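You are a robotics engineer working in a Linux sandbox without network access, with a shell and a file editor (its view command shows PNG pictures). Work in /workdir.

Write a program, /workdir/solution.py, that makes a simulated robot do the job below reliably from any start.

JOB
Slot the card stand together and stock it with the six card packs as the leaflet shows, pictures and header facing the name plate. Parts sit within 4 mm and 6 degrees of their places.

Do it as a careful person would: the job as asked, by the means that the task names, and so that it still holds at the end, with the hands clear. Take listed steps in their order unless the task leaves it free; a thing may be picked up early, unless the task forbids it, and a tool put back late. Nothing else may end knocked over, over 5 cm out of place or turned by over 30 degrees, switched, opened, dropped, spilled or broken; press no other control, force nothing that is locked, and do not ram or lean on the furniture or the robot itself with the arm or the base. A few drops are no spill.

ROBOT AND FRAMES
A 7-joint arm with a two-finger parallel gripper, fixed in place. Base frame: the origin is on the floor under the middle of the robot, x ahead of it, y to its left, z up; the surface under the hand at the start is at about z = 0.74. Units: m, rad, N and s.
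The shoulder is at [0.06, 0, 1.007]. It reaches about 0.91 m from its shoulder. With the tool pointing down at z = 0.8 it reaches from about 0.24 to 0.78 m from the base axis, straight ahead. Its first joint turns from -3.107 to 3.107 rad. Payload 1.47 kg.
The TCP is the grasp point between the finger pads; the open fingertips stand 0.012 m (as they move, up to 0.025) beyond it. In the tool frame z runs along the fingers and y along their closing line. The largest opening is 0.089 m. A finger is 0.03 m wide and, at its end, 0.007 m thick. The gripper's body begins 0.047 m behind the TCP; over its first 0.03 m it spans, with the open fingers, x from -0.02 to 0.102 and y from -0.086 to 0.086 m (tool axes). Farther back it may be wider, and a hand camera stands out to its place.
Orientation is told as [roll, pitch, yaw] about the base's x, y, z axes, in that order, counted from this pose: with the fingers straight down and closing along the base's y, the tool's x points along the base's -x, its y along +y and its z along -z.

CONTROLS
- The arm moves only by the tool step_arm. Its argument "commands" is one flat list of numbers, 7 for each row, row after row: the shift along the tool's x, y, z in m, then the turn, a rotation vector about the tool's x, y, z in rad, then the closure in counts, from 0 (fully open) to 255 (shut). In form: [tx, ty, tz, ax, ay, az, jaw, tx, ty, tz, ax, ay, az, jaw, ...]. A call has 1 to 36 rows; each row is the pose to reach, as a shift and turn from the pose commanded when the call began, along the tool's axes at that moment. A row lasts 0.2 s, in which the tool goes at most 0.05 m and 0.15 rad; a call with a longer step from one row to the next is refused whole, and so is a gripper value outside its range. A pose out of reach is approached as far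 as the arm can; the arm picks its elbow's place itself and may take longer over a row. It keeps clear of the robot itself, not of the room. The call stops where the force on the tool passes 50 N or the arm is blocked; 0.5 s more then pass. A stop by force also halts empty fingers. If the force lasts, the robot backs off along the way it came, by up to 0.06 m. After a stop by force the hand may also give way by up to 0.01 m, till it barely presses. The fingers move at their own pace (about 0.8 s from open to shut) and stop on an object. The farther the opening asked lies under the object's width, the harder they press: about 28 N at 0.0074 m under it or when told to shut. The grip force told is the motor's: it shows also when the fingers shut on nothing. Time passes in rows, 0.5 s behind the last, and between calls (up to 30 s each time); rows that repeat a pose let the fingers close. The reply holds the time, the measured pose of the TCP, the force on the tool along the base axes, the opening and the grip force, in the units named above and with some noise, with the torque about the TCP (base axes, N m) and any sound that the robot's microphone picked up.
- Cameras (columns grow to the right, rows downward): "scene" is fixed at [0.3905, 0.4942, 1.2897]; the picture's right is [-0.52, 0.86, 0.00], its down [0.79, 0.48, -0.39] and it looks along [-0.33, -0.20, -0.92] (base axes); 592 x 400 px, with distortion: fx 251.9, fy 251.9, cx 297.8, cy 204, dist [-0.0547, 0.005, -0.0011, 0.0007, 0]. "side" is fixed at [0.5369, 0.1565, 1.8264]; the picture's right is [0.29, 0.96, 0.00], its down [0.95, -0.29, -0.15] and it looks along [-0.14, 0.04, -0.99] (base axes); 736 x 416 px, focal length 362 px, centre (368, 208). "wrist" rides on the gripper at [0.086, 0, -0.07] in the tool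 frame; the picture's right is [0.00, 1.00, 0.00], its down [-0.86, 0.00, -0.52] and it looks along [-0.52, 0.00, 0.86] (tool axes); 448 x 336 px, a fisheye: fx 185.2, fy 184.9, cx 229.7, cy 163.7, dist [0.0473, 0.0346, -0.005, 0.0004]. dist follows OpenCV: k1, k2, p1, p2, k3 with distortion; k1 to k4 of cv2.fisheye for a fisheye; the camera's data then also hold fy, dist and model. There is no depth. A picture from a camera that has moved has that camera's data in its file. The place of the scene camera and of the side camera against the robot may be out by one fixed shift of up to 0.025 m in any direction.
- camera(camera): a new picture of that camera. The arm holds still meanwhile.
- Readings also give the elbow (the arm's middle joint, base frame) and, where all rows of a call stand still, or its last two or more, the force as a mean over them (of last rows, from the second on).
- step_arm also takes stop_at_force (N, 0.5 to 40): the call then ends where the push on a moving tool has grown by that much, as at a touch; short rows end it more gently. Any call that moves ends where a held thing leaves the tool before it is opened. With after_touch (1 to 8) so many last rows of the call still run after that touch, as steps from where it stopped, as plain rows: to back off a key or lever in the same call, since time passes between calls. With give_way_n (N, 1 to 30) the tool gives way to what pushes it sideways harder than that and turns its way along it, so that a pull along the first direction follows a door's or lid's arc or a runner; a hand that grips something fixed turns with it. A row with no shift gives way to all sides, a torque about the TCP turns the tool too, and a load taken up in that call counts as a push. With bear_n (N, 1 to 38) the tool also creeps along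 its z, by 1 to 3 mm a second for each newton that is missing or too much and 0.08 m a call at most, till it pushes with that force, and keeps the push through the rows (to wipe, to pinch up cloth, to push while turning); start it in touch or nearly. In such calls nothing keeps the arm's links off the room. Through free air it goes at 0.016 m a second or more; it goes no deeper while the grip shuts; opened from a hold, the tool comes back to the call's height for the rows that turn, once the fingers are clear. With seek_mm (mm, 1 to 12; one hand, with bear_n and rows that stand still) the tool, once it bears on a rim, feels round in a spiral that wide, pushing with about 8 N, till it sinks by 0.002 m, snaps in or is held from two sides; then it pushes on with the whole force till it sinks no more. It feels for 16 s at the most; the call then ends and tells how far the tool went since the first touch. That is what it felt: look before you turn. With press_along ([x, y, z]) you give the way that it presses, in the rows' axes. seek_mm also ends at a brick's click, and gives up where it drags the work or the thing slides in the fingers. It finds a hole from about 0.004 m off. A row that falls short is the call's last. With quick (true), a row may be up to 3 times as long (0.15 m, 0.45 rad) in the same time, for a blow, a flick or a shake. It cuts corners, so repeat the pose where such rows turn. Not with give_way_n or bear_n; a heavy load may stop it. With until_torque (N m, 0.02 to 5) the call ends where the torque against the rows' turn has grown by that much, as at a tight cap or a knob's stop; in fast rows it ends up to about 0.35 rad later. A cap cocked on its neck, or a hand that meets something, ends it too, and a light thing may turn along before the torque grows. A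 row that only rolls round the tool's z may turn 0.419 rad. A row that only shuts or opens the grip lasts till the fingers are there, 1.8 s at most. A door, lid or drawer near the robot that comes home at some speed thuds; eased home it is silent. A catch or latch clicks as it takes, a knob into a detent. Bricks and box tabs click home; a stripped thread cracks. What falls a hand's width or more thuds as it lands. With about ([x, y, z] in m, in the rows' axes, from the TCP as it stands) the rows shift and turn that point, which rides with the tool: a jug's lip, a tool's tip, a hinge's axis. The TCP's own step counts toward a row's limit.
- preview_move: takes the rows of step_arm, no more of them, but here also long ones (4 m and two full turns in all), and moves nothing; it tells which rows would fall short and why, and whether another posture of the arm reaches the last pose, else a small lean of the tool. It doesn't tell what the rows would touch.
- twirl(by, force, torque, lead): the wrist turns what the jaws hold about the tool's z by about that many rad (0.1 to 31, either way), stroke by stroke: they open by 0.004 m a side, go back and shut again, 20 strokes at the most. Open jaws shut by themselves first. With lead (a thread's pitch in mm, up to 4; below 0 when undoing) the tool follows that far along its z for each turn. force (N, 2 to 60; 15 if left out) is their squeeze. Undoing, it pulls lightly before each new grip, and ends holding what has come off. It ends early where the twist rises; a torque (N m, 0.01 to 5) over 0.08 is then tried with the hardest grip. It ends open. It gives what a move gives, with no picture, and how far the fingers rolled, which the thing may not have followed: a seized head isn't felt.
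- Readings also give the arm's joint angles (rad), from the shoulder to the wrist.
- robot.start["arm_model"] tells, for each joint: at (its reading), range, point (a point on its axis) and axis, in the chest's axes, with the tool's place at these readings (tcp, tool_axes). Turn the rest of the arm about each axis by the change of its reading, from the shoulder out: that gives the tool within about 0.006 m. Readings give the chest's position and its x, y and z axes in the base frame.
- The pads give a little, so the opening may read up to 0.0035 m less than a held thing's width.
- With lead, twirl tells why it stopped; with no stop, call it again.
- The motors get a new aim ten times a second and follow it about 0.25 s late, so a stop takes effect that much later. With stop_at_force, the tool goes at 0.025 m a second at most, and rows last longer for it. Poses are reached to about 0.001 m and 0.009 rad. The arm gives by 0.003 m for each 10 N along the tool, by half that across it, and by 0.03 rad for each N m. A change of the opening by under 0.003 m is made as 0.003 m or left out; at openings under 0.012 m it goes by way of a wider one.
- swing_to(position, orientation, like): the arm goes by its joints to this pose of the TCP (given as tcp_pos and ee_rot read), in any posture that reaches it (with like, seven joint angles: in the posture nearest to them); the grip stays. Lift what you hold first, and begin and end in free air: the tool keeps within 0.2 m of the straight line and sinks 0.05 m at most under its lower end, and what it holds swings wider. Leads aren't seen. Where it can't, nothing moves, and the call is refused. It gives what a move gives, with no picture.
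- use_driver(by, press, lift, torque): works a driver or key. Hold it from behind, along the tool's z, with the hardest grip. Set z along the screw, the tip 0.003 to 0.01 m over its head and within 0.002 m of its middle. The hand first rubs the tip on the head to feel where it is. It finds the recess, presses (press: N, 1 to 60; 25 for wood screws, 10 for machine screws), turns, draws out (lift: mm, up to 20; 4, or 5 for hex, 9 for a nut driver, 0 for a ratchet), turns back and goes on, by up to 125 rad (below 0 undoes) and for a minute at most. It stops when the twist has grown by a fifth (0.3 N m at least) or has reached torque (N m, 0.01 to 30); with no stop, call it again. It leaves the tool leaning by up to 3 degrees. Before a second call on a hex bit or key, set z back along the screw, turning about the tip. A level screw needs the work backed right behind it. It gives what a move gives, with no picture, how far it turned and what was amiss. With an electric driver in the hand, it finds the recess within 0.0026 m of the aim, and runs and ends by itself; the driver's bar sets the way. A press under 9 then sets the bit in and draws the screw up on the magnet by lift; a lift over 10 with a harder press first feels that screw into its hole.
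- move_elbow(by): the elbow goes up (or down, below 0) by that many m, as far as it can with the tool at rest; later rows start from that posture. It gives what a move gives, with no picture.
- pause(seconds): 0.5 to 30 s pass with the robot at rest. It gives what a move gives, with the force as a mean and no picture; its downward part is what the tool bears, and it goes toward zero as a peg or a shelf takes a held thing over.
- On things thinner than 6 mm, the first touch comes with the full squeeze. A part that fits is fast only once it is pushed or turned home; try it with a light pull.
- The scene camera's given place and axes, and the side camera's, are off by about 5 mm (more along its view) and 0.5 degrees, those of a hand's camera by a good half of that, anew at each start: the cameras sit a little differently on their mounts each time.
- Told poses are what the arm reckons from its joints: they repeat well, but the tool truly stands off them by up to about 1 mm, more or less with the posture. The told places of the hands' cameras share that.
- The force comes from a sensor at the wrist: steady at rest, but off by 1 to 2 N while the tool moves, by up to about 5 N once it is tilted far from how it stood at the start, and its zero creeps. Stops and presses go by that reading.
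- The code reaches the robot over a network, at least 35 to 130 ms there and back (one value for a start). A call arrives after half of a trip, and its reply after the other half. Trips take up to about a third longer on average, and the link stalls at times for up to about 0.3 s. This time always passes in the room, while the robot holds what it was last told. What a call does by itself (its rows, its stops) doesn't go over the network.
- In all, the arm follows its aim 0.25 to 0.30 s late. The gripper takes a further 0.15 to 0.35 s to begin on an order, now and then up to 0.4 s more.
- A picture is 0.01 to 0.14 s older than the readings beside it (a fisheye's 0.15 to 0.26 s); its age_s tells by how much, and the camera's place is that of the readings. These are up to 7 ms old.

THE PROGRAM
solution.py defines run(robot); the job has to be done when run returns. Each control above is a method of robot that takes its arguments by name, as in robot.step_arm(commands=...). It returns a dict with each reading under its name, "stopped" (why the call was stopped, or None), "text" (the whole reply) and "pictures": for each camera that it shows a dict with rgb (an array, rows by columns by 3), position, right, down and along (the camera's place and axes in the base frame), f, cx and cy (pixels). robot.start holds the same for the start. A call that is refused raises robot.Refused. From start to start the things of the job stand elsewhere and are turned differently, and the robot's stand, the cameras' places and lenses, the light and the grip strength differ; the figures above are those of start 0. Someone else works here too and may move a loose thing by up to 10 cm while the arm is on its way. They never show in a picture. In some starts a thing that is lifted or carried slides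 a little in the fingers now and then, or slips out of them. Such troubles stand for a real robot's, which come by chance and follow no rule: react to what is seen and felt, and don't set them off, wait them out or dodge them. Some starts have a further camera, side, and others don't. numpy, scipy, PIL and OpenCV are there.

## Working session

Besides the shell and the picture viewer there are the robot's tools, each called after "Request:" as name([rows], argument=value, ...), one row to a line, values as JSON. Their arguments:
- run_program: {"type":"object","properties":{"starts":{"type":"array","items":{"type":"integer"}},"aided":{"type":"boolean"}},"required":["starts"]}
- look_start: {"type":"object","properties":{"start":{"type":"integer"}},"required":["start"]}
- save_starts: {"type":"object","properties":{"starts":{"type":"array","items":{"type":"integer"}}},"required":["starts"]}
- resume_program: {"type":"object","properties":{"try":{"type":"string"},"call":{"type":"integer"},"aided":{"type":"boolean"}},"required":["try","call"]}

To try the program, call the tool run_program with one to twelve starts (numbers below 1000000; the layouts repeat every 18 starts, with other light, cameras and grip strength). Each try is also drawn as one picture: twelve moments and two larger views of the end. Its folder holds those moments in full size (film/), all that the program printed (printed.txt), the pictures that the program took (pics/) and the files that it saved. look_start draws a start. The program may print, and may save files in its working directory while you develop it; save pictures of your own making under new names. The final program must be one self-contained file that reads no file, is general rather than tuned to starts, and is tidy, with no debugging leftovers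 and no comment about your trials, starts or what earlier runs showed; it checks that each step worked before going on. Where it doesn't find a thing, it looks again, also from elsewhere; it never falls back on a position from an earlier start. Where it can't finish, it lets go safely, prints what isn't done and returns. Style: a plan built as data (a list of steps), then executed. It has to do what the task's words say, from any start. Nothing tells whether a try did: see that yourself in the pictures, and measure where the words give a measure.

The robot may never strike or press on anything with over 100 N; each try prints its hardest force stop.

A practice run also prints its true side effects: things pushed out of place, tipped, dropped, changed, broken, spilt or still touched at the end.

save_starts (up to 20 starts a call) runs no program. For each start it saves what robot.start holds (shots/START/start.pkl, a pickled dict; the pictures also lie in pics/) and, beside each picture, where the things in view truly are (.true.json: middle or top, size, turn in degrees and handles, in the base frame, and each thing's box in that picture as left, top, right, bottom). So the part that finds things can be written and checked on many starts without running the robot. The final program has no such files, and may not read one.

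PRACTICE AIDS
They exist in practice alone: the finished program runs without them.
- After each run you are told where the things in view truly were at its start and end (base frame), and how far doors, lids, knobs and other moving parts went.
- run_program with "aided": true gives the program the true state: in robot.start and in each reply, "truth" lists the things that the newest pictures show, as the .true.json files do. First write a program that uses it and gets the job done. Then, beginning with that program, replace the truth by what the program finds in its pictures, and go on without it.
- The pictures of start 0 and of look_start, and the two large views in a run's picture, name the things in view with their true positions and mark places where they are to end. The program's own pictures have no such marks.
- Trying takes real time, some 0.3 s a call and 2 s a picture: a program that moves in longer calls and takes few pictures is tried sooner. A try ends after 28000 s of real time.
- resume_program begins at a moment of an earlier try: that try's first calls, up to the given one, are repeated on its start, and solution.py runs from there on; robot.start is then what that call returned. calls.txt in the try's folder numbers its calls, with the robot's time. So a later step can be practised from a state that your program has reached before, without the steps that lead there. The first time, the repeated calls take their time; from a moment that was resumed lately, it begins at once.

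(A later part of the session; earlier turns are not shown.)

```bash
cd /workdir && cat src/h_plan.py src/j_worker.py
```

```text
# ---------------------------------------------------------------- the plan

# place: in mm from the middle of the plinth's top, with the name plate towards -y.
# aim: how far from that place to steer. way: where the part pauses on its way down, from the aim.
Step = namedtuple("Step", "action part place aim way reversible", defaults=("", None, (0, 0, 0), (), False))
TIERS = (("rose", 35, 74), ("sunflower", 0, 40), ("strawberry", -35, 6))
FITTINGS = [
    Step("install", "left side", (-85, 0, -11), way=((0, 0, 22),)),
    Step("install", "right side", (85, 0, -11), way=((0, 0, 22),)),
    Step("install", "low rail", (0, -52.5, 2.7), way=((0, 0, 39),), reversible=True),
    Step("install", "tall rail", (0, -17.5, 2.7), way=((0, 0, 73),), reversible=True),
    Step("install", "tall rail", (0, 17.5, 36.7), way=((0, 0, 73),), reversible=True),
    Step("install", "header", (0, 52.5, 70.7), way=((0, 0, 73),)),
    *(Step("install", "shelf", (0, y, z), (0, 0.8, 0), ((0, -28, 76), (0, -5, 44), (0, 0, 42)), reversible=True)
      for _, y, z in TIERS),
    *(Step("install", f"{kind} pack", (42 * side, y, z + 43), (side, 0, 2.5), ((0, -12, 62), (0, 0, 62)))
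      for kind, y, z in TIERS for side in (-1, 1)),
]
PLAN = [Step("survey"), Step("gather"), *FITTINGS, Step("inspect")]


# ---------------------------------------------------------------- handling the parts

RELEASED = give(1.2, 1.2, 2, 1, 1, 0.8)
SHELVED = give(1.5, 2, 0.2, 0.7, 0.3, 0.8)
NUDGES = ((0, 0), (0, 0), (0.9, 0), (-0.9, 0), (0, 1), (0, -1), (0.9, 1), (-0.9, -1), (0.9, -1), (-0.9, 1))
WIDE_NUDGES = [(0, y) for y in (0, 0, 1, -1, 2, -2, 3, -3, 0)]


class Worker(Watcher):
    """Carries out the steps of the plan."""

    def __init__(self, robot):
        super().__init__(robot)
        self.grip = self.origin = self.focus = None
        self.redone, self.failed, self.unreached = [], [], []

    # ------------------------------------------------------------ what to do next

    def to_come(self, steps):
        """The parts that these steps will add to the stand."""
        return [Body(step.part, SHAPES[step.part], self.place(step)) for step in steps if step not in self.placed]

    def goals(self, step, room):
        """The spots in the stand that would do for a step."""
        stand, shape = self.plinth.pose, SHAPES[step.part]
        way = [stand[:3, :3] @ offset * MM for offset in step.way]
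        aim = self.place(step) @ shift(*np.multiply(step.aim, MM))
        back = stand[:3, 1] * (1 if shape in STANCES else 4)
        return [Spot(room, shape, aim @ flip, way, back=back) for flip in FLIPS[:1 + step.reversible]]

    def warn(self, spot):
        """Adds to the cost of the grips that would take the hand near a pose that it has not got to."""
        for tool in self.unreached:
            spot.guess += 6 * (np.abs(spot.tools - tool) < (0.2, 0.2, 0.2, 0.1)).all((1, 2))
        return spot

    def start(self, body, *without):
        """Where a part rests, as a spot to take it from. Grips that have failed on it cost more."""
        spot, widths = Spot(self.room(body, *without), body.shape, body.pose, taking=True), GRIPS[body.shape][1]
        for grip in (grip for other, grip in self.failed if other is body):
            spot.guess += 0.7 * (widths == widths[grip]) + 1.5 * (np.arange(len(widths)) == grip)
        return self.warn(spot)

    def stops(self, room, shape, *keep_off):
        """All stopovers for a part that are clear of these spaces."""
        stops = fixture_stops(room, shape, self.rack) + mat_stops(room, shape, self.bench.pose)
        stops += fixture_stops(room, shape, self.plinth)
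        return [(self.warn(put), self.warn(take)) for put, take in stops
                if all(put.itself.gap(*space) > 0.018 for space in keep_off)]

    def in_the_way(self, steps):
        """The loose parts that lie where these steps are to put theirs."""
        parts = self.to_come(steps)
        return [body for body in self.loose() if parts and Room(parts).gap(body.pose, body.shape.boxes) < 0.005]

    def step_for(self, body):
        return next(step for step in FITTINGS if step.part == body.name and step not in self.placed)

    def aside(self, body, *keep_off):
        """The move by which a part is best set aside for later, clear of these spaces, or None."""
        step, start = self.step_for(body), self.start(body)
        later = Room(start.room.bodies + self.to_come(FITTINGS[:FITTINGS.index(step)]))
        goals = self.goals(step, later)
        grip, goal = plan_grip(start, goals, lambda: self.stops(later, body.shape, *keep_off), direct=False)
        if goal is None and not self.placed and body.shape not in STANCES:
            tops = [self.plinth.pose @ turn(Z, yaw * DEG) @ RESTS[body.shape][0] for yaw in range(0, 360, 15)]
            grip, goal = best_grip(start, [Spot(start.room, body.shape, top) for top in tops])[1:]
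        return goal and (self.shift_part, body, grip, goal, None)

    def moves(self, step):
        """The moves that would bring a step nearer, best first. A move is a method and its arguments."""
        yield from (self.aside(body) for body in self.in_the_way([step]) if body.name != step.part)
        options = []
        for body in self.things:
            if body.name == step.part and body not in self.placed.values():
                start = self.start(body)
                goals, distance = self.goals(step, start.room), np.linalg.norm(body.pose[:3, 3] - SHOULDER)
                urgent = body in self.in_the_way(FITTINGS) or body.pose[2, 2] < 0.99
                options.append((min(best_grip(start, goals)[0], 20) + distance - 30 * urgent, body, start, goals))
        options.sort(key=lambda option: option[0])
        for _, body, start, goals in options:
            grip, goal = plan_grip(start, goals, lambda: self.stops(start.room, body.shape))
            yield goal and (self.shift_part, body, grip, goal, step if goal in goals else None)
        for (_, body, _, _), other in itertools.product(options, self.things):
            near = apart(body.pose, other.pose)[0] < 0.3
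            if near and other.shape in GRIPS and other not in (body, *self.placed.values()):
                yield from self.unblock(body, [other])
        for body in (body for body in self.loose() if body.name == step.part):
            yield from self.way_out(body)

    def make_room(self, others, width, *tools):
        """Moves that take some of these parts out of the space that hand and arm need at these poses."""
        spaces = [space for tool in tools for space in [(tool, hand_boxes(width)), *arm_links(tool)]]
        return (self.aside(other, *spaces) for other in others
                if min(Room([other]).gap(*space) for space in spaces) < 0.014)

    def unblock(self, body, others):
        """Moves that make room for a grip which would fit a part if it were not for these others."""
        freed = self.start(body, *others)
        goals = self.goals(self.step_for(body), freed.room)
        grip, goal = plan_grip(freed, goals, lambda: self.stops(freed.room, body.shape))
        if goal:
            tools = freed.tools[grip], freed.tools[grip] @ STAND_OFF, goal.tools[grip]
            yield from self.make_room(others, opening(GRIPS[body.shape][1][grip]), *tools)

    def way_out(self, body):
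        """For a part that no grip fits: a push after which one does, else moves that make room for a grip or a push."""
        for others in ([], [other for other in self.loose() if other is not body]):
            yield from self.unblock(body, others) if others else ()
            room = self.room(body, *others)
            goals, stops = self.goals(self.step_for(body), room), self.stops(room, body.shape)
            for spot, first, last in pushes(room, body):
                if plan_grip(spot, goals, stops.copy)[1]:
                    yield from self.make_room(others, 0.004, first, last)
                    yield not others and (self.push, body, first, last)
                    break

    def advance(self, moves):
        """Makes the first of these moves. Tells whether there was one."""
        for action, *arguments in filter(None, moves):
            action(*arguments)
            return True
        return False

    # ------------------------------------------------------------ one move

    def confirm(self, body):
        """Measures a part that is about to be taken, and checks the others in view. Gives the picture."""
        for _ in range(3):
            before, slack = body.local, looseness(body)
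            picture, found = self.measure({body: slack})
            found[body] = self.refit(picture, body, found[body], before, 0.3 * slack)
            for other in [body, *self.loose()]:
                if amiss(found[other], 0.6 if other is body else 0.45):
                    self.focus = other.pose[:3, 3]
                    self.lose(other)
                    raise Trouble(f"the {other.name} is not where it was")
            if apart(before, body.local)[0] < 0.003:
                break
        return picture

    def take(self, body, grip):
        """Picks a part up. Leaves it, and gives False, if it turns out to stand another way round."""
        arm, (pose, width, _) = self.arm, (column[grip] for column in GRIPS[body.shape])
        self.focus = body.pose[:3, 3]
        self.spread(opening(width))
        self.go(body.pose @ pose @ STAND_OFF)
        picture = self.confirm(body)
        if self.read([picture], body):
            return False
        arm.move(body.pose @ pose @ shift(z=-0.03))
        unloaded = arm.weight
        touched = arm.feel(body.pose @ pose, 6)
        miss = untwist(inverse(body.pose @ pose) @ arm.tool)
        self.held, self.grip, self.origin = body, grip, body.pose
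        body.local, body.parent = inverse(pose @ twist(miss * (1, 0, 1, 0, 1, 0))), picture.hand
        if touched:
            raise Trouble(f"the fingers met something on their way to the {body.name}")
        arm.open_to(max(0.0, width - (0.006 if body.shape is PACK else 0.008)))
        gripped = max(0.0015, width - 0.0052) < arm.width < width + 0.002
        if not gripped or amiss(self.measure({body: self.slack(0, 0.4)})[1][body], 0.5):
            raise Trouble(f"the fingers missed the {body.name}")
        arm.holding = arm.width
        self.straighten()
        low = arm.aim
        if arm.feel(shift(z=0.018) @ low, 12) or arm.weight > unloaded + 3:
            arm.move(low, 0.02)
            arm.holding = None
            raise Trouble(f"the {body.name} is caught")
        return True

    def straighten(self):
        """Turns a panel that leans a little upright on its foot, as it would bind in a slot."""
        pose, shape = self.held.pose, self.held.shape
        normal, points = pose[:3, shape.boxes[0, 1].argmin()], apply(pose, shape.points)
        if shape in STANCES and 2 * DEG < abs(normal[2]) < 8 * DEG:
            foot = shift(*points[points[:, 2].argmin()] + 0.006 * Z)
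            self.arm.move(foot @ turn(np.cross(Z, normal), normal[2]) @ inverse(foot) @ self.arm.aim, 0.02)

    def slack(self, slide, swing):
        """The give of the held part in the fingers, if it may have slid down and swung by so many mm and degrees."""
        axes = self.held.local[:3, :3]
        closing, down = np.abs(axes[1]), np.abs((self.arm.tool[2, :3] * (1, 0, 1)) @ axes)
        return give(*(0.8 - 0.3 * closing + slide * down + (swing - 0.4) * (1 - closing)),
                    *(0.4 + (swing - 0.4) * (0.3 + 0.7 * closing)))

    def measure_load(self):
        """Measures the held part against the stand, first as hanging steady, then as having swung."""
        body = self.held
        picture, found = self.measure({self.plinth: STANDING, body: self.slack(2, 0.4)})
        if amiss(self.refit(picture, body, found[body], body.local, self.slack(4, 4)), 0.4):
            raise Trouble(f"the {body.name} has shifted in the fingers")

    def was_in_slot(self):
        """Whether a panel that has stopped too high has only slid in the fingers: then it stops higher by the slot."""
        arm, low, level = self.arm, self.arm.aim, self.arm.tool[2, 3]
        beside = shift(*0.005 * (low @ self.held.local)[:3, self.held.shape.boxes[0, 1].argmin()]) @ low
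        arm.follow([shift(z=0.022) @ low, shift(z=0.022) @ beside], 0.03)
        arm.feel(beside, 5, 0.02)
        return arm.tool[2, 3] - level > 0.007

    def put(self, goal, step=None):
        """Sets the held part down: in the stand if a step is given, else on a stopover."""
        arm, body, anchor = self.arm, self.held, self.plinth if step else self.bench
        seat, width = inverse(anchor.pose) @ goal.pose, GRIPS[body.shape][1][self.grip]

        def tool_at(offset):
            return shift(*offset) @ anchor.pose @ seat @ inverse(body.local)

        def go_down(nudge):
            for k, offset in enumerate(goal.way):
                if k and arm.feel(tool_at(offset + nudge), 5):
                    return
                if k < 2:
                    self.measure_load()
                    arm.move(tool_at(offset + nudge), 0.03)
            room, ends = self.room(body), [tool_at(nudge - sink * Z) for sink in np.arange(6, -8, -1) * MM]
            arm.feel(next((end for end in ends if room.gap(end, hand_boxes(width), 0.004) > 0), ends[-1]), 5, 0.02)

        self.go(tool_at(goal.way[0]), 0.1)
        self.focus = goal.pose[:3, 3]
        for misses, nudge in enumerate(NUDGES if step else WIDE_NUDGES):
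            go_down(anchor.pose[:3, :2] @ nudge * MM)
            short = arm.tool[2, 3] - tool_at(0 * Z)[2, 3]
            if short < min(0.011, goal.way[0][2] / 3.5):
                break
            if short < 0.024 and body.shape in STANCES and self.was_in_slot():
                body.local = shift(*-short * arm.tool[2, :3]) @ body.local
            arm.move(shift(z=tool_at(goal.way[0])[2, 3] - arm.aim[2, 3]) @ arm.aim, 0.04)
        else:
            raise Trouble(f"the {body.name} does not go in")
        slid = apart(inverse(body.local), GRIPS[body.shape][0][self.grip])[0]
        arm.open_to(opening(width, True))
        self.held = None
        body.put(anchor.pose @ seat, self.plinth if step else None)
        if step:
            self.placed[step] = body
        if step and body.shape is PACK:
            self.centre(step, body, width)
        arm.move(arm.aim @ STAND_OFF, 0.05)
        picture, found = self.measure({self.plinth: STANDING, body: RELEASED if step else looseness(body)})
        # A panel is seen edge-on here, which hides whether it has jammed askew after a bump, a slide or an odd grip.
        doubt = body.shape in STANCES and (misses or max(short, slid) > 3.5 * MM or GRIPS[body.shape][2][self.grip] > 3)
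        if amiss(found[body], 0.5 if step else 0.65) or step and (doubt or not self.in_place(step, body, *TOLERANCE)):
            self.review(self.take_stock(self.focus), [step])
        elif self.read([picture], body):
            self.review([], [step])

    def centre(self, step, body, width):
        """Moves a pack that stands between the open fingers to the middle of its shelf, which is deeper than it."""
        arm = self.arm
        body.local = shift(z=-step.aim[2] * MM) @ body.local
        found = self.measure({self.plinth: STANDING, body: SHELVED})[1][body]
        error = body.local[1, 3] - step.place[1] * MM
        if 1.3 * MM < abs(error) < 6 * MM and not amiss(found, 0.6):
            low, across = arm.aim, shift(*-0.85 * error * self.plinth.pose[:3, 1])
            arm.open_to(width - 0.006)
            arm.move(shift(z=0.003) @ low, 0.02)
            arm.feel(across @ arm.aim, 4)
            arm.feel(shift(z=-0.003) @ arm.aim, 4)
            arm.open_to(opening(width, True))
            body.put(across @ body.pose, self.plinth)

    def shift_part(self, body, grip, goal, step):
        """Carries out one move. If it fails, remembers the grip, and any pose that the hand did not get to."""
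        try:
            if self.take(body, grip):
                self.put(goal, step)
        except Trouble:
            if self.held:
                self.failed.append((body, grip))
            if self.arm.holding or not (self.held or self.missing):
                self.unreached.append((goal if self.held else body).pose @ GRIPS[body.shape][0][grip])
            raise

    def push(self, body, first, last):
        """Slides a part along with the shut fingers, and looks where it has got to."""
        arm = self.arm
        self.focus = body.pose[:3, 3]
        self.spread(0.004)
        self.go(shift(z=0.04) @ first)
        self.confirm(body)
        if arm.feel(first, 5):
            raise Trouble(f"the fingers met something on their way to the {body.name}")
        arm.feel(last, 8)
        self.focus = self.focus + (arm.tool - first)[:3, 3]
        arm.move(shift(*0.005 * unit((first - last)[:3, 3]) + 0.003 * Z) @ arm.aim)
        self.lose(body)
        self.take_stock(self.focus)

    def review(self, pictures, steps):
        """Takes those of these steps as not done whose part sits badly and can be taken out again."""
        for step, body in [(step, self.placed[step]) for step in steps if step in self.placed]:
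            self.read(pictures, body)
            if not self.in_place(step, body, *TOLERANCE) and body in self.movable() and self.redone.count(step) < 2:
                start = self.start(body)
                if best_grip(start, [start])[2]:
                    self.redone.append(step)
                    body.put(self.placed.pop(step).pose)

    # ------------------------------------------------------------ the steps

    def gather(self):
        """Fetches the loose parts that lie at the edge of the arm's reach or will be screened by the stand."""
        def effort(body, bodies):
            spot = Spot(Room(bodies), body.shape, body.pose, taking=True)
            return best_grip(spot, [spot])[0] / 2

        for _ in range(8):
            fixed = [body for body in self.things if body not in self.loose()]
            screened = [body for body in self.loose()
                        if effort(body, fixed + self.to_come(FITTINGS)) > max(effort(body, fixed) + 1.5, 5)]
            far = [body for body in self.loose() if radius_of(body.pose) > 0.81]
            if not self.advance(map(self.aside, self.in_the_way(FITTINGS) + screened + far)):
                return

    def doubt(self, name):
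        """Has the loose parts of a kind that no grip fits searched for afresh, as their poses may be mistaken."""
        for body in self.loose():
            if body.name == name and body not in self.doubted:
                self.focus = body.pose[:3, 3]
                self.doubted.append(body)
                self.lose(body)

    def install(self, step):
        """Brings a part to its place, by way of stopovers if need be, after any earlier one that has come out."""
        for _ in range(12):
            due = next((due for due in FITTINGS[:FITTINGS.index(step) + 1] if due not in self.placed), None)
            if due is None:
                return
            if not self.advance(self.moves(due)):
                self.doubt(due.part)
                raise Trouble(f"no {due.part} can be taken")
        raise Trouble(f"the {step.part} does not get to its place")

    def inspect(self):
        """Looks the finished stand over, and mends what can be mended."""
        self.review(self.take_stock(apply(self.plinth.pose, 0.07 * Z)), FITTINGS)
        self.install(FITTINGS[-1])

    # ------------------------------------------------------------ when something goes wrong

    def free_hand(self):
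        """Puts what is held back or on a stopover, failing that straight down, and lifts the hand clear."""
        arm, focus = self.arm, self.focus
        with contextlib.suppress(*TROUBLES):
            if arm.holding:
                arm.feel(shift(z=0.03) @ arm.aim, 10)
                room, shape = self.room(self.held), self.held.shape
                spots = [Spot(room, shape, self.origin), *(put for put, _ in self.stops(room, shape))]
                self.put(min(spots, key=lambda spot: spot.cost(self.grip) + (spot is not spots[0])))
                self.focus = focus
        with contextlib.suppress(*TROUBLES):
            if arm.holding:
                arm.feel(shift(z=TABLE - arm.aim[2, 3]) @ arm.aim, 5)
        if self.held:
            body, self.held = self.held, None
            body.put(arm.tool @ body.local)
            self.focus = np.r_[body.pose[:2, 3], MAT + 0.03]
            body.put(self.origin)
            self.lose(body)
        if self.grip is not None or arm.jaw:
            arm.open_to(arm.width + 0.012)
        arm.feel(arm.aim @ STAND_OFF, 10)

    def attempt(self, step):
        """Carries a step out, taking stock and trying again after each trouble. Gives the last trouble, or None."""
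        action, last = getattr(self, step.action), None
        for _ in range(8):
            try:
                if last:
                    self.free_hand()
                if last and step.action != "survey":
                    self.take_stock(self.plinth.pose[:3, 3] if self.focus is None else self.focus)
                return action(step) if step.part else action()
            except TROUBLES as trouble:
                last = trouble
        return last

    def withdraw(self):
        """Lets go safely of anything still held and raises the hand well clear."""
        with contextlib.suppress(*TROUBLES):
            self.free_hand()
        with contextlib.suppress(*TROUBLES):
            self.arm.follow([self.arm.aim, *arch_over(self.arm.aim, self.arm.aim, 1.05, self.arm.spin)[0]], 0.1)


def run(robot):
    worker = Worker(robot)
    for step in PLAN:
        trouble = worker.attempt(step)
        if trouble:
            print(f"Stopped at: {step.action} {step.part}".strip() + f", because {trouble}.")
            break
    worker.withdraw()
    undone = [step.part for step in FITTINGS
              if step not in worker.placed or not worker.in_place(step, worker.placed[step], 4 * MM, 6 * DEG)]
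    print("Not in place: " + ", ".join(undone) if undone else "The stand is built and stocked.")
```

Request:
resume_program(try="074_start248", call=138, aided=true)

```text
start 248: the program ran to its end; ended at 412 s after 47 calls; force stops 0; side effects: none; picture: runs/075_start248/film.png
truly, at the start (base frame, m): stand plinth middle [0.544, 0.152, 0.755], turned -32.0 degrees; stepped side middle [0.392, 0.38, 0.824], turned -134.0 degrees; stepped side middle [0.435, 0.425, 0.824], turned -134.0 degrees; low rail middle [0.297, 0.282, 0.771], turned -44.0 degrees; tall rail middle [0.328, 0.314, 0.788], turned -44.0 degrees; tall rail middle [0.36, 0.347, 0.788], turned -44.0 degrees; header panel middle [0.47, 0.462, 0.814], turned -44.0 degrees; divided shelf middle [0.796, 0.08, 0.772], turned -44.0 degrees; strawberry card pack middle [0.66, 0.024, 0.784], turned -41.0 degrees; strawberry card pack middle [0.698, -0.102, 0.784], turned -48.0 degrees; divided shelf middle [0.916, 0.113, 0.772], turned -32.0 degrees; sunflower card pack middle [0.657, -0.115, 0.784], turned 137.0 degrees; sunflower card pack middle [0.615, -0.023, 0.784], turned -48.0 degrees; divided shelf middle [0.658, 0.296, 0.772], turned -44.0 degrees; rose card pack middle [0.726, 0.057, 0.784], turned 97.0 degrees; rose card pack middle [0.781, -0.048, 0.784], turned -51.0 degrees
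truly, at the end (base frame, m): stand plinth middle [0.544, 0.152, 0.755], turned -32.0 degrees; stepped side middle [0.475, 0.195, 0.825], turned -32.0 degrees; stepped side middle [0.612, 0.108, 0.825], turned -32.0 degrees; low rail middle [0.516, 0.107, 0.786], turned -32.0 degrees; tall rail middle [0.534, 0.137, 0.803], turned 148.0 degrees; tall rail middle [0.553, 0.166, 0.837], turned 148.0 degrees; header panel middle [0.572, 0.196, 0.897], turned -32.0 degrees; divided shelf middle [0.796, 0.08, 0.772], turned -44.0 degrees; strawberry card pack middle [0.66, 0.024, 0.784], turned -41.0 degrees; strawberry card pack middle [0.698, -0.102, 0.784], turned -48.0 degrees; divided shelf middle [0.564, 0.182, 0.864], turned -32.0 degrees; sunflower card pack middle [0.657, -0.115, 0.784], turned 137.0 degrees; sunflower card pack middle [0.615, -0.023, 0.784], turned -48.0 degrees; divided shelf middle [0.658, 0.296, 0.772], turned -44.0 degrees; rose card pack middle [0.726, 0.057, 0.784], turned 97.0 degrees; rose card pack middle [0.781, -0.048, 0.784], turned -51.0 degrees
Not in place: shelf, shelf, rose pack, rose pack, sunflower pack, sunflower pack, strawberry pack, strawberry pack
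review header redo ['header'] | worst 1.4
```

```bash
cd /workdir && cat src/f_grips.py
```

```text
# ---------------------------------------------------------------- grips

PAD = np.array([(x, 0, z) for x in np.arange(-14.5, 15) for z in np.arange(-29.5, 0)]) * MM
STAND_OFF = shift(z=-0.045)


def fingertips(axis, anchor, tilt, side):
    """The frame of fingertips at an anchor that close along an axis and lean about it."""
    closing = np.eye(3)[axis]
    along = turn(closing, tilt * DEG)[:3, :3] @ (-Z if axis < 2 else -Y)
    return frame(np.array([np.cross(side * closing, along), side * closing, along]).T, np.multiply(anchor, MM))


def grips(boxes, axis, anchor, tilts, depths, offsets=(0,), cost=0.0, copies=(np.eye(4),)):
    """Grips that close on boxes along an axis, leaning about that axis, with the tips a depth past an anchor.

    A grip is the tool's pose in the thing's frame, the width between the pads and a cost, which
    grows as the pads touch less of the boxes.
    """
    width, found = 2 * boxes[0, 1, axis], []
    for tilt, side, depth, offset in itertools.product(tilts, (1, -1), depths, offsets):
        tips = fingertips(axis, anchor, tilt, side) @ shift(offset * MM, 0, depth * MM)
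        touching = PAD[within(boxes, apply(tips, PAD))]
        if len(touching) >= 45 and touching.std(0).sum() > 6 * MM:
            weakness = 25 / np.sqrt(len(touching)) + abs(offset) / 20
            found += [(copy @ tips @ shift(z=-fingertip(width)), width, cost + weakness) for copy in copies]
    return found


def rim_grips(boxes, axis):
    """Grips on the faces of a board from all round its rim, for a part that has fallen."""
    middle, found = np.average(boxes[:, 0], axis=0, weights=boxes[:, 1].prod(1)), []
    for tilt, offset in itertools.product(range(0, 360, 15), range(-80, 81, 20)):
        ray = apply(fingertips(axis, middle / MM, tilt, 1), (offset * X + np.outer(np.arange(-120, 120), Z)) * MM)
        for rim in ray[within(boxes, ray)][:1]:
            found += grips(boxes, axis, rim / MM, (tilt,), (18, 11), cost=2 + np.linalg.norm(rim - middle) / 0.06)
    return found


def edge_grips(axis, anchor, width, down, depth=2):
    """Grips on the edges of a panel that lies flat. A corner of each pad comes down a depth past the anchor."""
    closing, found = np.eye(3)[axis], []
    for tilt, side in itertools.product((-55, -45, -35, -26, -12, 0, 12, 26, 35, 45, 55), (1, -1)):
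        along = turn(closing, tilt * DEG)[:3, :3] @ down
        across = np.cross(side * closing, along)
        tips = frame(np.array([across, side * closing, along]).T,
                     (anchor + depth * down - 15.5 * across * np.sign(round(across @ down, 3))) * MM)
        found.append((tips @ shift(z=-fingertip(width * MM)), width * MM, 5))
    return found


def panel_grips(shape, height):
    found = grips(shape.boxes, 1, (0, 0, height), range(-30, 31, 10), (14, 19)) + rim_grips(shape.boxes, 1)
    found += grips(shape.boxes, 1, (0, 0, height), (0,), (10,), cost=1)
    for x, down in itertools.product((-75, -45, -15, 15, 45, 75), (Y, -Y)):
        found += edge_grips(2, (x, 0, height / 2), height, down) if height * MM < FULL_OPENING else []
    return found


def side_grips(shape, inward):
    board = shape.boxes[shape.boxes[:, 0, 0] == 0]
    found = grips(board, 0, (0, 19, 110), (-10, 0, 10), (18,)) + rim_grips(board, 0)
    for (y, height), down in itertools.product(((-9, 76), (-26, 76), (-43, 42)), (X, -X)):
        found += edge_grips(2, (0, y, height / 2), height, down)
    for (middle, half), axis in itertools.product(shape.boxes[shape.boxes[:, 0, 0] != 0] / MM, (1, 2)):
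        found += edge_grips(axis, middle, 2 * half[axis], -inward * X, 1.7)
    return found


TILTS = (-62, -55, -45, -35, -25, -15, 0, 15, 25, 35, 45, 55, 62)
GRIPS = {
    LEFT_SIDE: side_grips(LEFT_SIDE, 1),
    RIGHT_SIDE: side_grips(RIGHT_SIDE, -1),
    LOW_RAIL: panel_grips(LOW_RAIL, 38),
    TALL_RAIL: panel_grips(TALL_RAIL, 72),
    HEADER: panel_grips(HEADER, 125),
    SHELF: (grips(SHELF.boxes[1:], 0, (0, 0, 53), TILTS, (4, 9, 15, 25), (-12, -6, 0, 6, 12))
            + grips(SHELF.boxes[1:], 0, (0, 0, 30), (-120, -90, -60, -45, 45, 60, 90, 120), (0, 8), cost=1)
            + grips(SHELF.boxes[1:], 1, (0, 0, 45), TILTS, (4, 10, 20), (-10, 0, 10))
            + rim_grips(SHELF.boxes, 1) + rim_grips(SHELF.boxes[:1], 2)),
    PACK: (grips(PACK.boxes, 0, (0, 0, 38), TILTS, (7, 12, 20), (-10, -5, 0, 5, 10), copies=QUARTERS)
           + grips(PACK.boxes, 0, (0, 0, 38), TILTS, (12, 20), (-19, -15, 15, 19), cost=3, copies=QUARTERS)
           + grips(PACK.boxes, 0, (0, 0, 0), (-135, -120, -105, -90, -75, -60, -45, 45, 60, 75, 90, 105, 120, 135),
                   (-4, 0, 6), cost=1, copies=QUARTERS[:2])
           + grips(PACK.boxes, 1, (0, 0, 38), TILTS, (15, 28), (-15, 0, 15), copies=QUARTERS)),
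}
GRIPS = {shape: [np.array(column) for column in zip(*rows)] for shape, rows in GRIPS.items()}


def opening(width, tight=False):
    """How wide the fingers open to take a thing of this width, or to let it go in a tight place."""
    return min(FULL_OPENING, width + (0.004 if tight and width > 0.012 else 0.012 if tight else 0.016))


class Spot:
    """A pose where a thing rests or is to rest, and what each grip costs there.

    way lists the offsets, in the base frame, by which the thing comes down to it;
    back is the side from which the camera sees little of it.
    """

    def __init__(self, room, shape, pose, way=(0.03 * Z,), taking=False, back=np.zeros(3)):
        self.room, self.shape, self.pose, self.way, self.taking = room, shape, pose, way, taking
        self.itself = Room([Body("", shape, pose)])
        self.tools = pose @ GRIPS[shape][0]
        passes = np.array([self.tools, shift(*way[0]) @ self.tools, self.tools @ STAND_OFF])
        self.guess = strain(passes).max(0) + np.maximum(self.tools[:, :3, 0] @ back, 0)
        self.face_down = shape is PACK and pose[2, 1] > 0.7
        self.known = {}

    def cost(self, grip):
        if grip not in self.known:
            self.known[grip] = self.guess[grip] + self.tightness(grip)
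        return self.known[grip]

    def tightness(self, grip):
        """What it costs that the hand has little room here; infinite if it has none."""
        tool, width = self.tools[grip], GRIPS[self.shape][1][grip]
        hand = hand_boxes(opening(width) if self.taking else max(width, opening(0.005, True)))
        if self.itself.gap(tool, hand_boxes(opening(width, True))) < 1.5 * MM:
            return np.inf
        least = np.inf
        for pose in [tool, *line(tool, tool @ STAND_OFF, 0.016), *(shift(*offset) @ tool for offset in self.way)]:
            least = min(least, self.room.gap(pose, hand, 0.008))
            if least < (1.5 if self.taking else 0.4) * MM:
                return np.inf
        if min(self.room.arm_gap(tool), self.room.arm_gap(tool @ STAND_OFF)) < 0.003:
            return np.inf
        return 3 * (1 - least / 0.008) ** 2


def best_grip(start, goals):
    """The cheapest grip that suits a spot and one of the goals: its cost, its number and that goal."""
    guesses = GRIPS[start.shape][2] + start.guess + np.array([goal.guess for goal in goals])
    best = (np.inf, None, None)
    for k, grip in zip(*np.unravel_index(np.argsort(guesses, axis=None), guesses.shape)):
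        if guesses[k, grip] >= best[0]:
            break
        if np.isfinite(start.cost(grip)):
            cost = GRIPS[start.shape][2][grip] + start.cost(grip) + goals[k].cost(grip)
            if cost < best[0]:
                best = (cost, grip, goals[k])
    return best


def mat_stops(room, shape, bench):
    """Free places on the mat to set a thing down for a new grip: a spot to put it on and one to take it from."""
    probe = np.array([box((-25, 25), (-25, 25), (12, 100))])
    places = [bench @ shift(x, y) for x in np.arange(-0.34, 0.35, 0.015) for y in np.arange(-0.24, 0.15, 0.015)]
    loose = Room([body for body in room.bodies if body.shape is not BENCH])

    def merit(place):
        off = abs(radius_of(place) - 0.56)
        return loose.gap(place, probe, 0.06) - 0.35 * max(0, off - 0.08) - 0.01 * off - 0.06 * room.hazard(place[:3, 3])

    def free(pose):
        return room.over_mat(apply(pose, shape.points[::20]), 0.005) and loose.gap(pose, shape.boxes) > 0.015

    places, stops = sorted(places, key=merit, reverse=True)[:350], []
    for rest, yaw in itertools.product(RESTS[shape], range(0, 360, 30)):
        chosen = []
        for pose in (place @ turn(Z, yaw * DEG) @ rest for place in places):
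            if all(np.linalg.norm((pose - other)[:3, 3]) > 0.07 for other in chosen) and free(pose):
                chosen.append(pose)
            if len(chosen) == 6:
                break
        stops += [(Spot(room, shape, pose), Spot(room, shape, pose, taking=True)) for pose in chosen]
    for put, _ in stops:
        put.guess += 3 * room.hazard(put.pose[:3, 3])
    return stops


def fixture_stops(room, shape, fixture):
    """The same on top of the plinth, or for a panel in the free slots of the rack, upright or on its end."""
    others = Room([body for body in room.bodies if body is not fixture])
    if fixture.shape is PLINTH:
        seats = [flat(x, 0, 0, yaw * DEG) @ rest
                 for x in (-0.03, 0.03) for yaw in range(0, 360, 20) for rest in RESTS[shape]]
    else:
        seats = [shift(*slot[:3, 3]) @ flip @ stance
                 for _, slot in RACK_SLOTS for flip in FLIPS for stance in STANCES.get(shape, ())]
    return [(Spot(room, shape, pose, (0.022 * Z,)), Spot(room, shape, pose, taking=True))
            for pose in (fixture.pose @ seat for seat in seats) if others.gap(pose, shape.boxes) > 0.005]


def plan_grip(start, goals, stops, direct=True):
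    """The first grip and goal of the cheapest way to one of the goals, with as few stopovers as give a fair way.

    A pack that lies face down has to show its picture first.
    """
    best = best_grip(start, goals) if direct and not start.face_down else (np.inf, None, None)
    if best[0] < 7.5:
        return best[1:]
    stops, onward = stops(), {goal: 0.0 for goal in goals}
    for further in range(4):
        last, onward = onward, {}
        for put, take in stops:
            if put not in last and (further or not put.face_down):
                cost, _, goal = best_grip(take, list(last))
                if goal:
                    onward[put] = last[goal] + cost + 2 * apart(put.pose, goal.pose)[0]
        ways = [(cost + onward[put] + 2 * apart(start.pose, put.pose)[0], grip, put)
                for put in onward for cost, grip, _ in [best_grip(start, [put])]]
        best = min([best, *ways], key=lambda way: way[0])
        if best[0] < 30 or not onward:
            break
    return best[1:]


def pushes(room, body):
    """Pushes that slide a part into the open, best first: its new spot, and where the shut fingers begin and end."""
    boxes, hand, itself = body.shape.boxes, hand_boxes(0.004), Room([body])
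    middle, height = apply(body.pose, body.shape.points.mean(0)), max(lowest(body.pose, boxes), MAT) + 2.5 * MM
    tools = [turn(Z, yaw * DEG) @ turn(Y, lean * DEG) @ turn(Z, spin * DEG) @ DOWN
             for lean in (0, 15, 30) for yaw in range(0, 360, 30) for spin in range(0, 360 if lean else 1, 90)]
    tools = sorted((shift(*middle[:2], height - lowest(tool, hand)) @ tool for tool in tools), key=strain)

    def slides(way):
        gaps = [room.gap(shift(*way * part + 0.003 * Z) @ body.pose, boxes, 0.002) for part in np.linspace(0, 1, 8)]
        return room.over_mat(middle + way, 0.06) and min(gaps) > gaps[0] - MM

    def free(tool):
        return np.isfinite(strain(tool)) and min(room.gap(tool, hand, 0.003), room.arm_gap(tool)) > 2 * MM

    ways = filter(slides, (far * turn(Z, yaw * DEG)[:3, 0] for far in (0.05, 0.1) for yaw in range(0, 360, 20)))
    spots = [Spot(room, body.shape, shift(*way) @ body.pose, taking=True) for way in ways]
    for spot in sorted(spots, key=lambda spot: best_grip(spot, [spot])[0]):
        way = (spot.pose - body.pose)[:3, 3]
        for tool in tools if best_grip(spot, [spot])[2] else ():
            behind = (shift(*-far * unit(way)) @ tool for far in np.arange(0, 0.4, 0.004))
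            first = next(pose for pose in behind if itself.gap(pose, hand) > 0.006)
            last = shift(*way + 0.008 * unit(way)) @ first
            if all(map(free, [shift(z=0.04) @ first, first, *line(first, last)])):
                yield spot, first, last
                break
```

```bash
cd /workdir && cat src/e_room.py && cat src/g_arm.py
```

```text
# ---------------------------------------------------------------- room for the hand

class Room:
    """The boxes that the hand has to keep clear of."""

    def __init__(self, bodies):
        self.bodies = bodies
        self.axes = np.array([body.pose[:3, :3] for body in bodies for _ in body.shape.boxes])
        self.middles = np.concatenate([apply(body.pose, body.shape.boxes[:, 0]) for body in bodies])
        self.halves = np.concatenate([body.shape.boxes[:, 1] for body in bodies])

    def gap(self, pose, boxes, enough=0.03):
        """The least distance between these boxes and the room; below zero where they overlap."""
        spans = self.middles - apply(pose, boxes[:, 0])[:, None]
        outside = np.maximum(np.abs(np.einsum("nmj,mjk->nmk", spans, self.axes)) - self.halves, 0)
        radii = np.linalg.norm(boxes[:, 1], axis=1)[:, None]
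        mine, theirs = np.nonzero(np.linalg.norm(outside, axis=2) - radii < enough)
        if not len(mine):
            return enough
        other = np.einsum("ji,pjk->pki", pose[:3, :3], self.axes[theirs])
        own = np.broadcast_to(np.eye(3), other.shape)
        axes = np.concatenate([own, other, np.cross(own[:, :, None], other[:, None]).reshape(-1, 9, 3)], axis=1)
        length = np.linalg.norm(axes, axis=2)
        distance = np.abs(np.einsum("paj,pj->pa", axes, spans[mine, theirs] @ pose[:3, :3]))
        distance -= np.einsum("paj,pj->pa", np.abs(axes), boxes[mine, 1])
        distance -= np.einsum("pak,pk->pa", np.abs(np.einsum("paj,pkj->pak", axes, other)), self.halves[theirs])
        return min(enough, np.where(length > 0.05, distance / (length + 1e-9), -1).max(1).min())

    def arm_gap(self, tool):
        """The same for the wrist and the forearm, less an allowance for the elbow's swing."""
        return min(self.gap(pose, boxes, 0.04) for pose, boxes in arm_links(tool)) - 0.01

    def inland(self, points, outline):
        """How far points are inside the outline of one of the bench's boxes."""
        bench = next(body for body in self.bodies if body.shape is BENCH)
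        return (outline[1] - np.abs(apply(inverse(bench.pose), points) - outline[0]))[..., :2].min(-1)

    def over_mat(self, points, margin):
        return (self.inland(points, BENCH.boxes[0]) > margin).all()

    def hazard(self, points):
        """How likely a part that falls at these points is to go over the table's edge, or to send a pack over it."""
        packs = [body.pose[:3, 3] for body in self.bodies if body.shape is PACK and body.parent is None]
        ways = [np.linalg.norm((points - by)[..., :2], axis=-1) + self.inland(by, BENCH.boxes[1])
                for by in (points, *packs)]
        return np.exp(-np.array(ways) / 0.07).sum(0)


def radius_of(pose):
    return np.linalg.norm((pose[:3, 3] - SHOULDER)[:2])


def to_polar(tool):
    """A tool pose as radius, bearing and height, its lean as the arm sees it, and its spin as the wrist gets there."""
    x, y, _ = tool[:3, 3] - SHOULDER
    bearing = np.arctan2(y, x)
    rotation = turn(Z, -bearing) @ tool @ DOWN
    axis = np.cross(Z, rotation[:3, 2])
    lean = unit(axis) * np.arctan2(np.linalg.norm(axis), rotation[2, 2])
    joint = wrist_turn(tool)
    spin = joint + wrap(yaw_of(turn(lean, -1) @ rotation) - np.pi - joint)
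    return np.array([np.hypot(x, y), bearing, tool[2, 3], lean[0], lean[1], spin])


def from_polar(polar):
    radius, bearing, height, lean_x, lean_y, spin = polar
    rotation = turn((lean_x, lean_y, 0), 1) @ turn(Z, spin + np.pi) @ DOWN
    return flat(SHOULDER[0], 0, height, bearing) @ shift(radius) @ rotation


def within_reach(polar, spare=0.01):
    """The pose, drawn in towards the shoulder as far as the arm needs."""
    polar = np.array(polar)
    while reach_left(from_polar(polar)) < spare and polar[0] > 0.3:
        polar[0] -= 0.003
    return from_polar(polar)


def line(start, end, stride=0.02):
    """Poses along the straight way from one pose to another."""
    distance, angle = apart(start, end)
    count = int(max(distance / stride, angle / (4 * stride))) + 1
    step = untwist(inverse(start) @ end)
    return [start @ twist(step * k / count) for k in range(1, count + 1)]


def strain(tools):
    """How awkward poses are for the arm: leaning, stretched out, folded up or at the end of the wrist's turn."""
    spans = (tools[..., :3, 3] - SHOULDER) * (1, 1, 0)
    outward, across, along = unit(spans), tools[..., :3, 0], tools[..., :3, 2]
    lean, spin = lean_of(tools), np.abs(wrist_turn(tools))
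    room_behind = np.linalg.norm(spans, axis=-1) - 0.35 * (outward * along).sum(-1)
    spare = reach_left(tools)
    cost = (lean / (45 * DEG)) ** 2 + 2 * np.clip(1 - spare / 0.015, 0, 1) + 2 * np.clip((spin / DEG - 160) / 12, 0, 1)
    cost = cost + 30 * np.clip(0.4 - room_behind, 0, None) * np.clip(lean / (20 * DEG), 0, 1) ** 2
    return np.where((lean > 66 * DEG) | (spare < MM) | (across[..., 2] < -0.6), np.inf, cost)


def vantage(eye, target, spins, squint=17 * DEG):
    """The easiest tool pose from which the camera looks from about this place at the target, past the fingers."""
    along = unit(np.subtract(target, eye))
    poses = []
    for spin in spins:
        inward = -turn(Z, np.arctan2(eye[1], eye[0] - SHOULDER[0]) + spin * DEG)[:3, 0]
        down = unit(inward - along * (inward @ along))
        wanted = frame(np.array([np.cross(down, along), down, along]).T, eye) @ turn(X, -squint) @ inverse(CAMERA)
        pose = within_reach(to_polar(wanted), 0.015)
        poses.append((strain(pose) + 15 * apart(pose, wanted)[0] + abs(spin) / 300, spin, pose))
    return min(poses)[2]


def arch_over(start, end, height, spin_from, swerve=0.0):
    """Three legs: up to a height, across round the shoulder with a swerve to one side, and down.

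    The wrist stays within its turn.
    """
    first, last = to_polar(start), to_polar(end)
    first[5] = spin_from
    spare = min(0.01, reach_left(start), reach_left(end)) - 1e-4
    corners = [first, first.copy(), last.copy(), last]
    corners[1][2], corners[2][2] = max(height, first[2]), max(height, last[2])
    outwards, round_about = unit((last - first)[:2] * (1, 0.6))
    legs = []
    for a, b, bow in zip(corners, corners[1:], np.outer((0, swerve, 0), (round_about, -outwards / 0.6, 0, 0, 0, 0))):
        count = int(np.linalg.norm((b - a + 2 * bow) * (1, 0.65, 1, 0.25, 0.25, 0.18)) / 0.015 + 0.95)
        parts = np.linspace(0, 1, count + 1)[1:]
        legs.append([within_reach(a + (b - a) * part + bow * np.sin(np.pi * part), spare) for part in parts])
    return legs


def route(room, load, start, end, spin_from, floor):
    """A low way above a floor that keeps the load, boxes with their seats on the tool, clear of the room.

    It steps aside where something hangs over the start or the end. A part is carried where a fall would do least harm.
    """
    def gap(tool):
        return min(room.arm_gap(tool), *(room.gap(tool @ seat, boxes) for seat, boxes in load))

    def clear(legs):
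        return all(gap(pose) >= needs[k] for k in (1, 0, 2) for pose in legs[k][::-1])

    def risk(legs):
        points = np.reshape([pose[:3, 3] for pose in legs[1]], (-1, 3))
        return (room.hazard(points) + 0.1) @ (points[:, 2] - hang - MAT)

    def sidestep(pose, need, sizes):
        def headroom(step):
            rise = step + arch_over(step[-1], step[-1], 1.1, to_polar(pose)[5])[0]
            return max(round(tool[2, 3], 2) for tool in [pose, *itertools.takewhile(lambda at: gap(at) >= need, rise)])

        asides = (size * turn(Z, k * 45 * DEG)[:3, 0] for size in sizes for k in range(8))
        return max([[pose], *(line(pose, shift(*aside) @ pose, 0.006) for aside in asides)], key=headroom)

    needs = min(gap(start), 0.003) - 1.5 * MM, 0.025, min(gap(end), 0.003) - 1.5 * MM
    hang = max(tool[2, 3] - lowest(tool @ seat, boxes) for tool in (start, end) for seat, boxes in load)
    heights = np.arange(max(floor + hang, min(start[2, 3], end[2, 3])), 1.3, 0.015)
    swerves = (0, 0.05, -0.05, 0.1, -0.1) if len(load) > 1 else (0,)
    for sizes in ((), (0.012, 0.03)):
        first, last, ways = sidestep(start, needs[0], sizes), sidestep(end, needs[2], sizes), []
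        for swerve in swerves:
            arches = (arch_over(first[-1], last[-1], height, spin_from, swerve) for height in heights)
            ways += itertools.islice(filter(clear, arches), 1)
        if ways:
            up, across, down = min(ways, key=risk)
            return first + up, across, down + last[-2::-1]
    raise Trouble("there is no free way")


# ---------------------------------------------------------------- the arm

WOUND_UP = 1.4


class Arm:
    """Moves the tool and keeps track of where it was told to be (aim) and where it is (tool)."""

    def __init__(self, robot):
        self.robot, self.reading = robot, robot.start
        self.jaw, self.holding, self.correction = 0.0, None, np.eye(4)
        self.aim = self.tool

    @property
    def told(self):
        return frame(Rotation.from_euler("xyz", self.reading["ee_rot"]).as_matrix(), self.reading["tcp_pos"]) @ DOWN

    @property
    def tool(self):
        return self.correction @ self.told

    @property
    def width(self):
        return self.reading["width"]

    @property
    def weight(self):
        return -self.reading["ft_force"][2]

    @property
    def winding(self):
        """How far the upper arm is turned from the plain posture."""
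        return abs(self.reading["joint angles"][2])

    @property
    def spin(self):
        """The wrist's spin as in to_polar, but counted on past half a turn where the last joint is."""
        joint = -self.reading["joint angles"][6]
        return joint + wrap(to_polar(self.aim)[5] - joint)

    def correct(self, tool):
        """Takes note of where the tool truly is."""
        self.aim = tool @ inverse(self.tool) @ self.aim
        self.correction = tool @ inverse(self.told)

    def call(self, control, **arguments):
        try:
            return getattr(self.robot, control)(**arguments)
        except self.robot.Refused as refusal:
            raise Trouble(f"the robot refused: {refusal}") from refusal

    def send(self, poses, **options):
        """One call. Gives why it stopped, or None."""
        back = inverse(self.aim)
        rows = [float(value) for pose in poses for value in (*untwist(back @ pose), self.jaw)]
        self.reading = self.call("step_arm", commands=rows, **options)
        distance, angle = apart(self.tool, poses[-1])
        stopped = self.reading["stopped"] or ("it fell short" if distance > 0.005 or angle > 0.04 else None)
        if not stopped:
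            self.aim = poses[-1]
        elif "stop_at_force" in options:
            way = untwist(back @ poses[-1])
            self.aim = self.aim @ twist(way * ((back @ self.tool)[:3, 3] @ way[:3]) / (way[:3] @ way[:3]))
        if stopped and ("stop_at_force" not in options or apart(self.aim, self.tool)[0] > 0.003):
            self.aim = self.tool
        gone = "left the tool" in (stopped or "")
        if self.holding and (gone or self.width < max(self.holding - 0.002, self.holding / 2)):
            self.holding = None
            raise Trouble("the part slipped out of the fingers")
        return stopped

    def follow(self, poses, speed):
        """Goes through the poses, easing in and out, at most at this speed in m/s."""
        poses = [self.aim, *poses]
        steps = [untwist(inverse(a) @ b) for a, b in zip(poses, poses[1:])]
        marks = np.cumsum([0] + [max(np.linalg.norm(s[:3]), 0.2 * np.linalg.norm(s[3:]), 1e-6) for s in steps])
        stride, at, k, rows = 0.0, 0.0, 0, []
        while at < marks[-1]:
            stride = min(0.2 * speed, 0.028, stride + 0.006, 0.003 + np.sqrt(0.01 * (marks[-1] - at)))
            at = min(at + stride, marks[-1])
            k = min(np.searchsorted(marks, at, "right"), len(steps)) - 1
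            rows.append(poses[k] @ twist(steps[k] * (at - marks[k]) / (marks[k + 1] - marks[k])))
        rows.append(poses[-1])
        for first in range(0, len(rows), 36):
            stopped = self.send(rows[first:first + 36])
            if stopped:
                raise Trouble(f"a move stopped: {stopped}")
        self.aim = self.aim @ twist(0.3 * untwist(inverse(self.aim) @ self.tool))

    def move(self, pose, speed=0.06):
        self.follow([pose], speed)

    def feel(self, pose, force, speed=0.025):
        """Goes straight to the pose unless it meets this force; tells whether it did."""
        poses = line(self.aim, pose, 0.2 * speed)
        return any(self.send(poses[first:first + 36], stop_at_force=force) for first in range(0, len(poses), 36))

    def open_to(self, width):
        self.jaw, self.holding = float(np.clip(255 * (1 - width / FULL_OPENING), 0, 255)), None
        self.send([self.aim] * 2)

    def raise_elbow(self):
        if self.winding > 0.5:
            self.reading = self.call("move_elbow", by=0.3)

    def unwind(self):
        """Swings back into the plain posture, high above the bench, if the shoulder has wound itself up."""
        if self.winding > WOUND_UP:
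            polar, spin = to_polar(self.aim), np.clip(self.spin, -2.5, 2.5)
            self.follow(arch_over(self.aim, self.aim, 1.1, self.spin)[0] or [self.aim], 0.14)
            pose = from_polar((0.45, polar[1], 1.12, 0, 0, spin))
            angles = Rotation.from_matrix((pose @ DOWN)[:3, :3]).as_euler("xyz")
            self.reading = self.call("swing_to", position=pose[:3, 3].tolist(), orientation=angles.tolist(),
                                     like=[float(polar[1]), -0.1, 0, 1.7, 0, 1.5, float(-spin)])
            self.correction, self.aim = np.eye(4), pose

    def look(self, mount):
        return Picture(self.call("camera", camera="wrist")["pictures"]["wrist"], mount, self.width)
```

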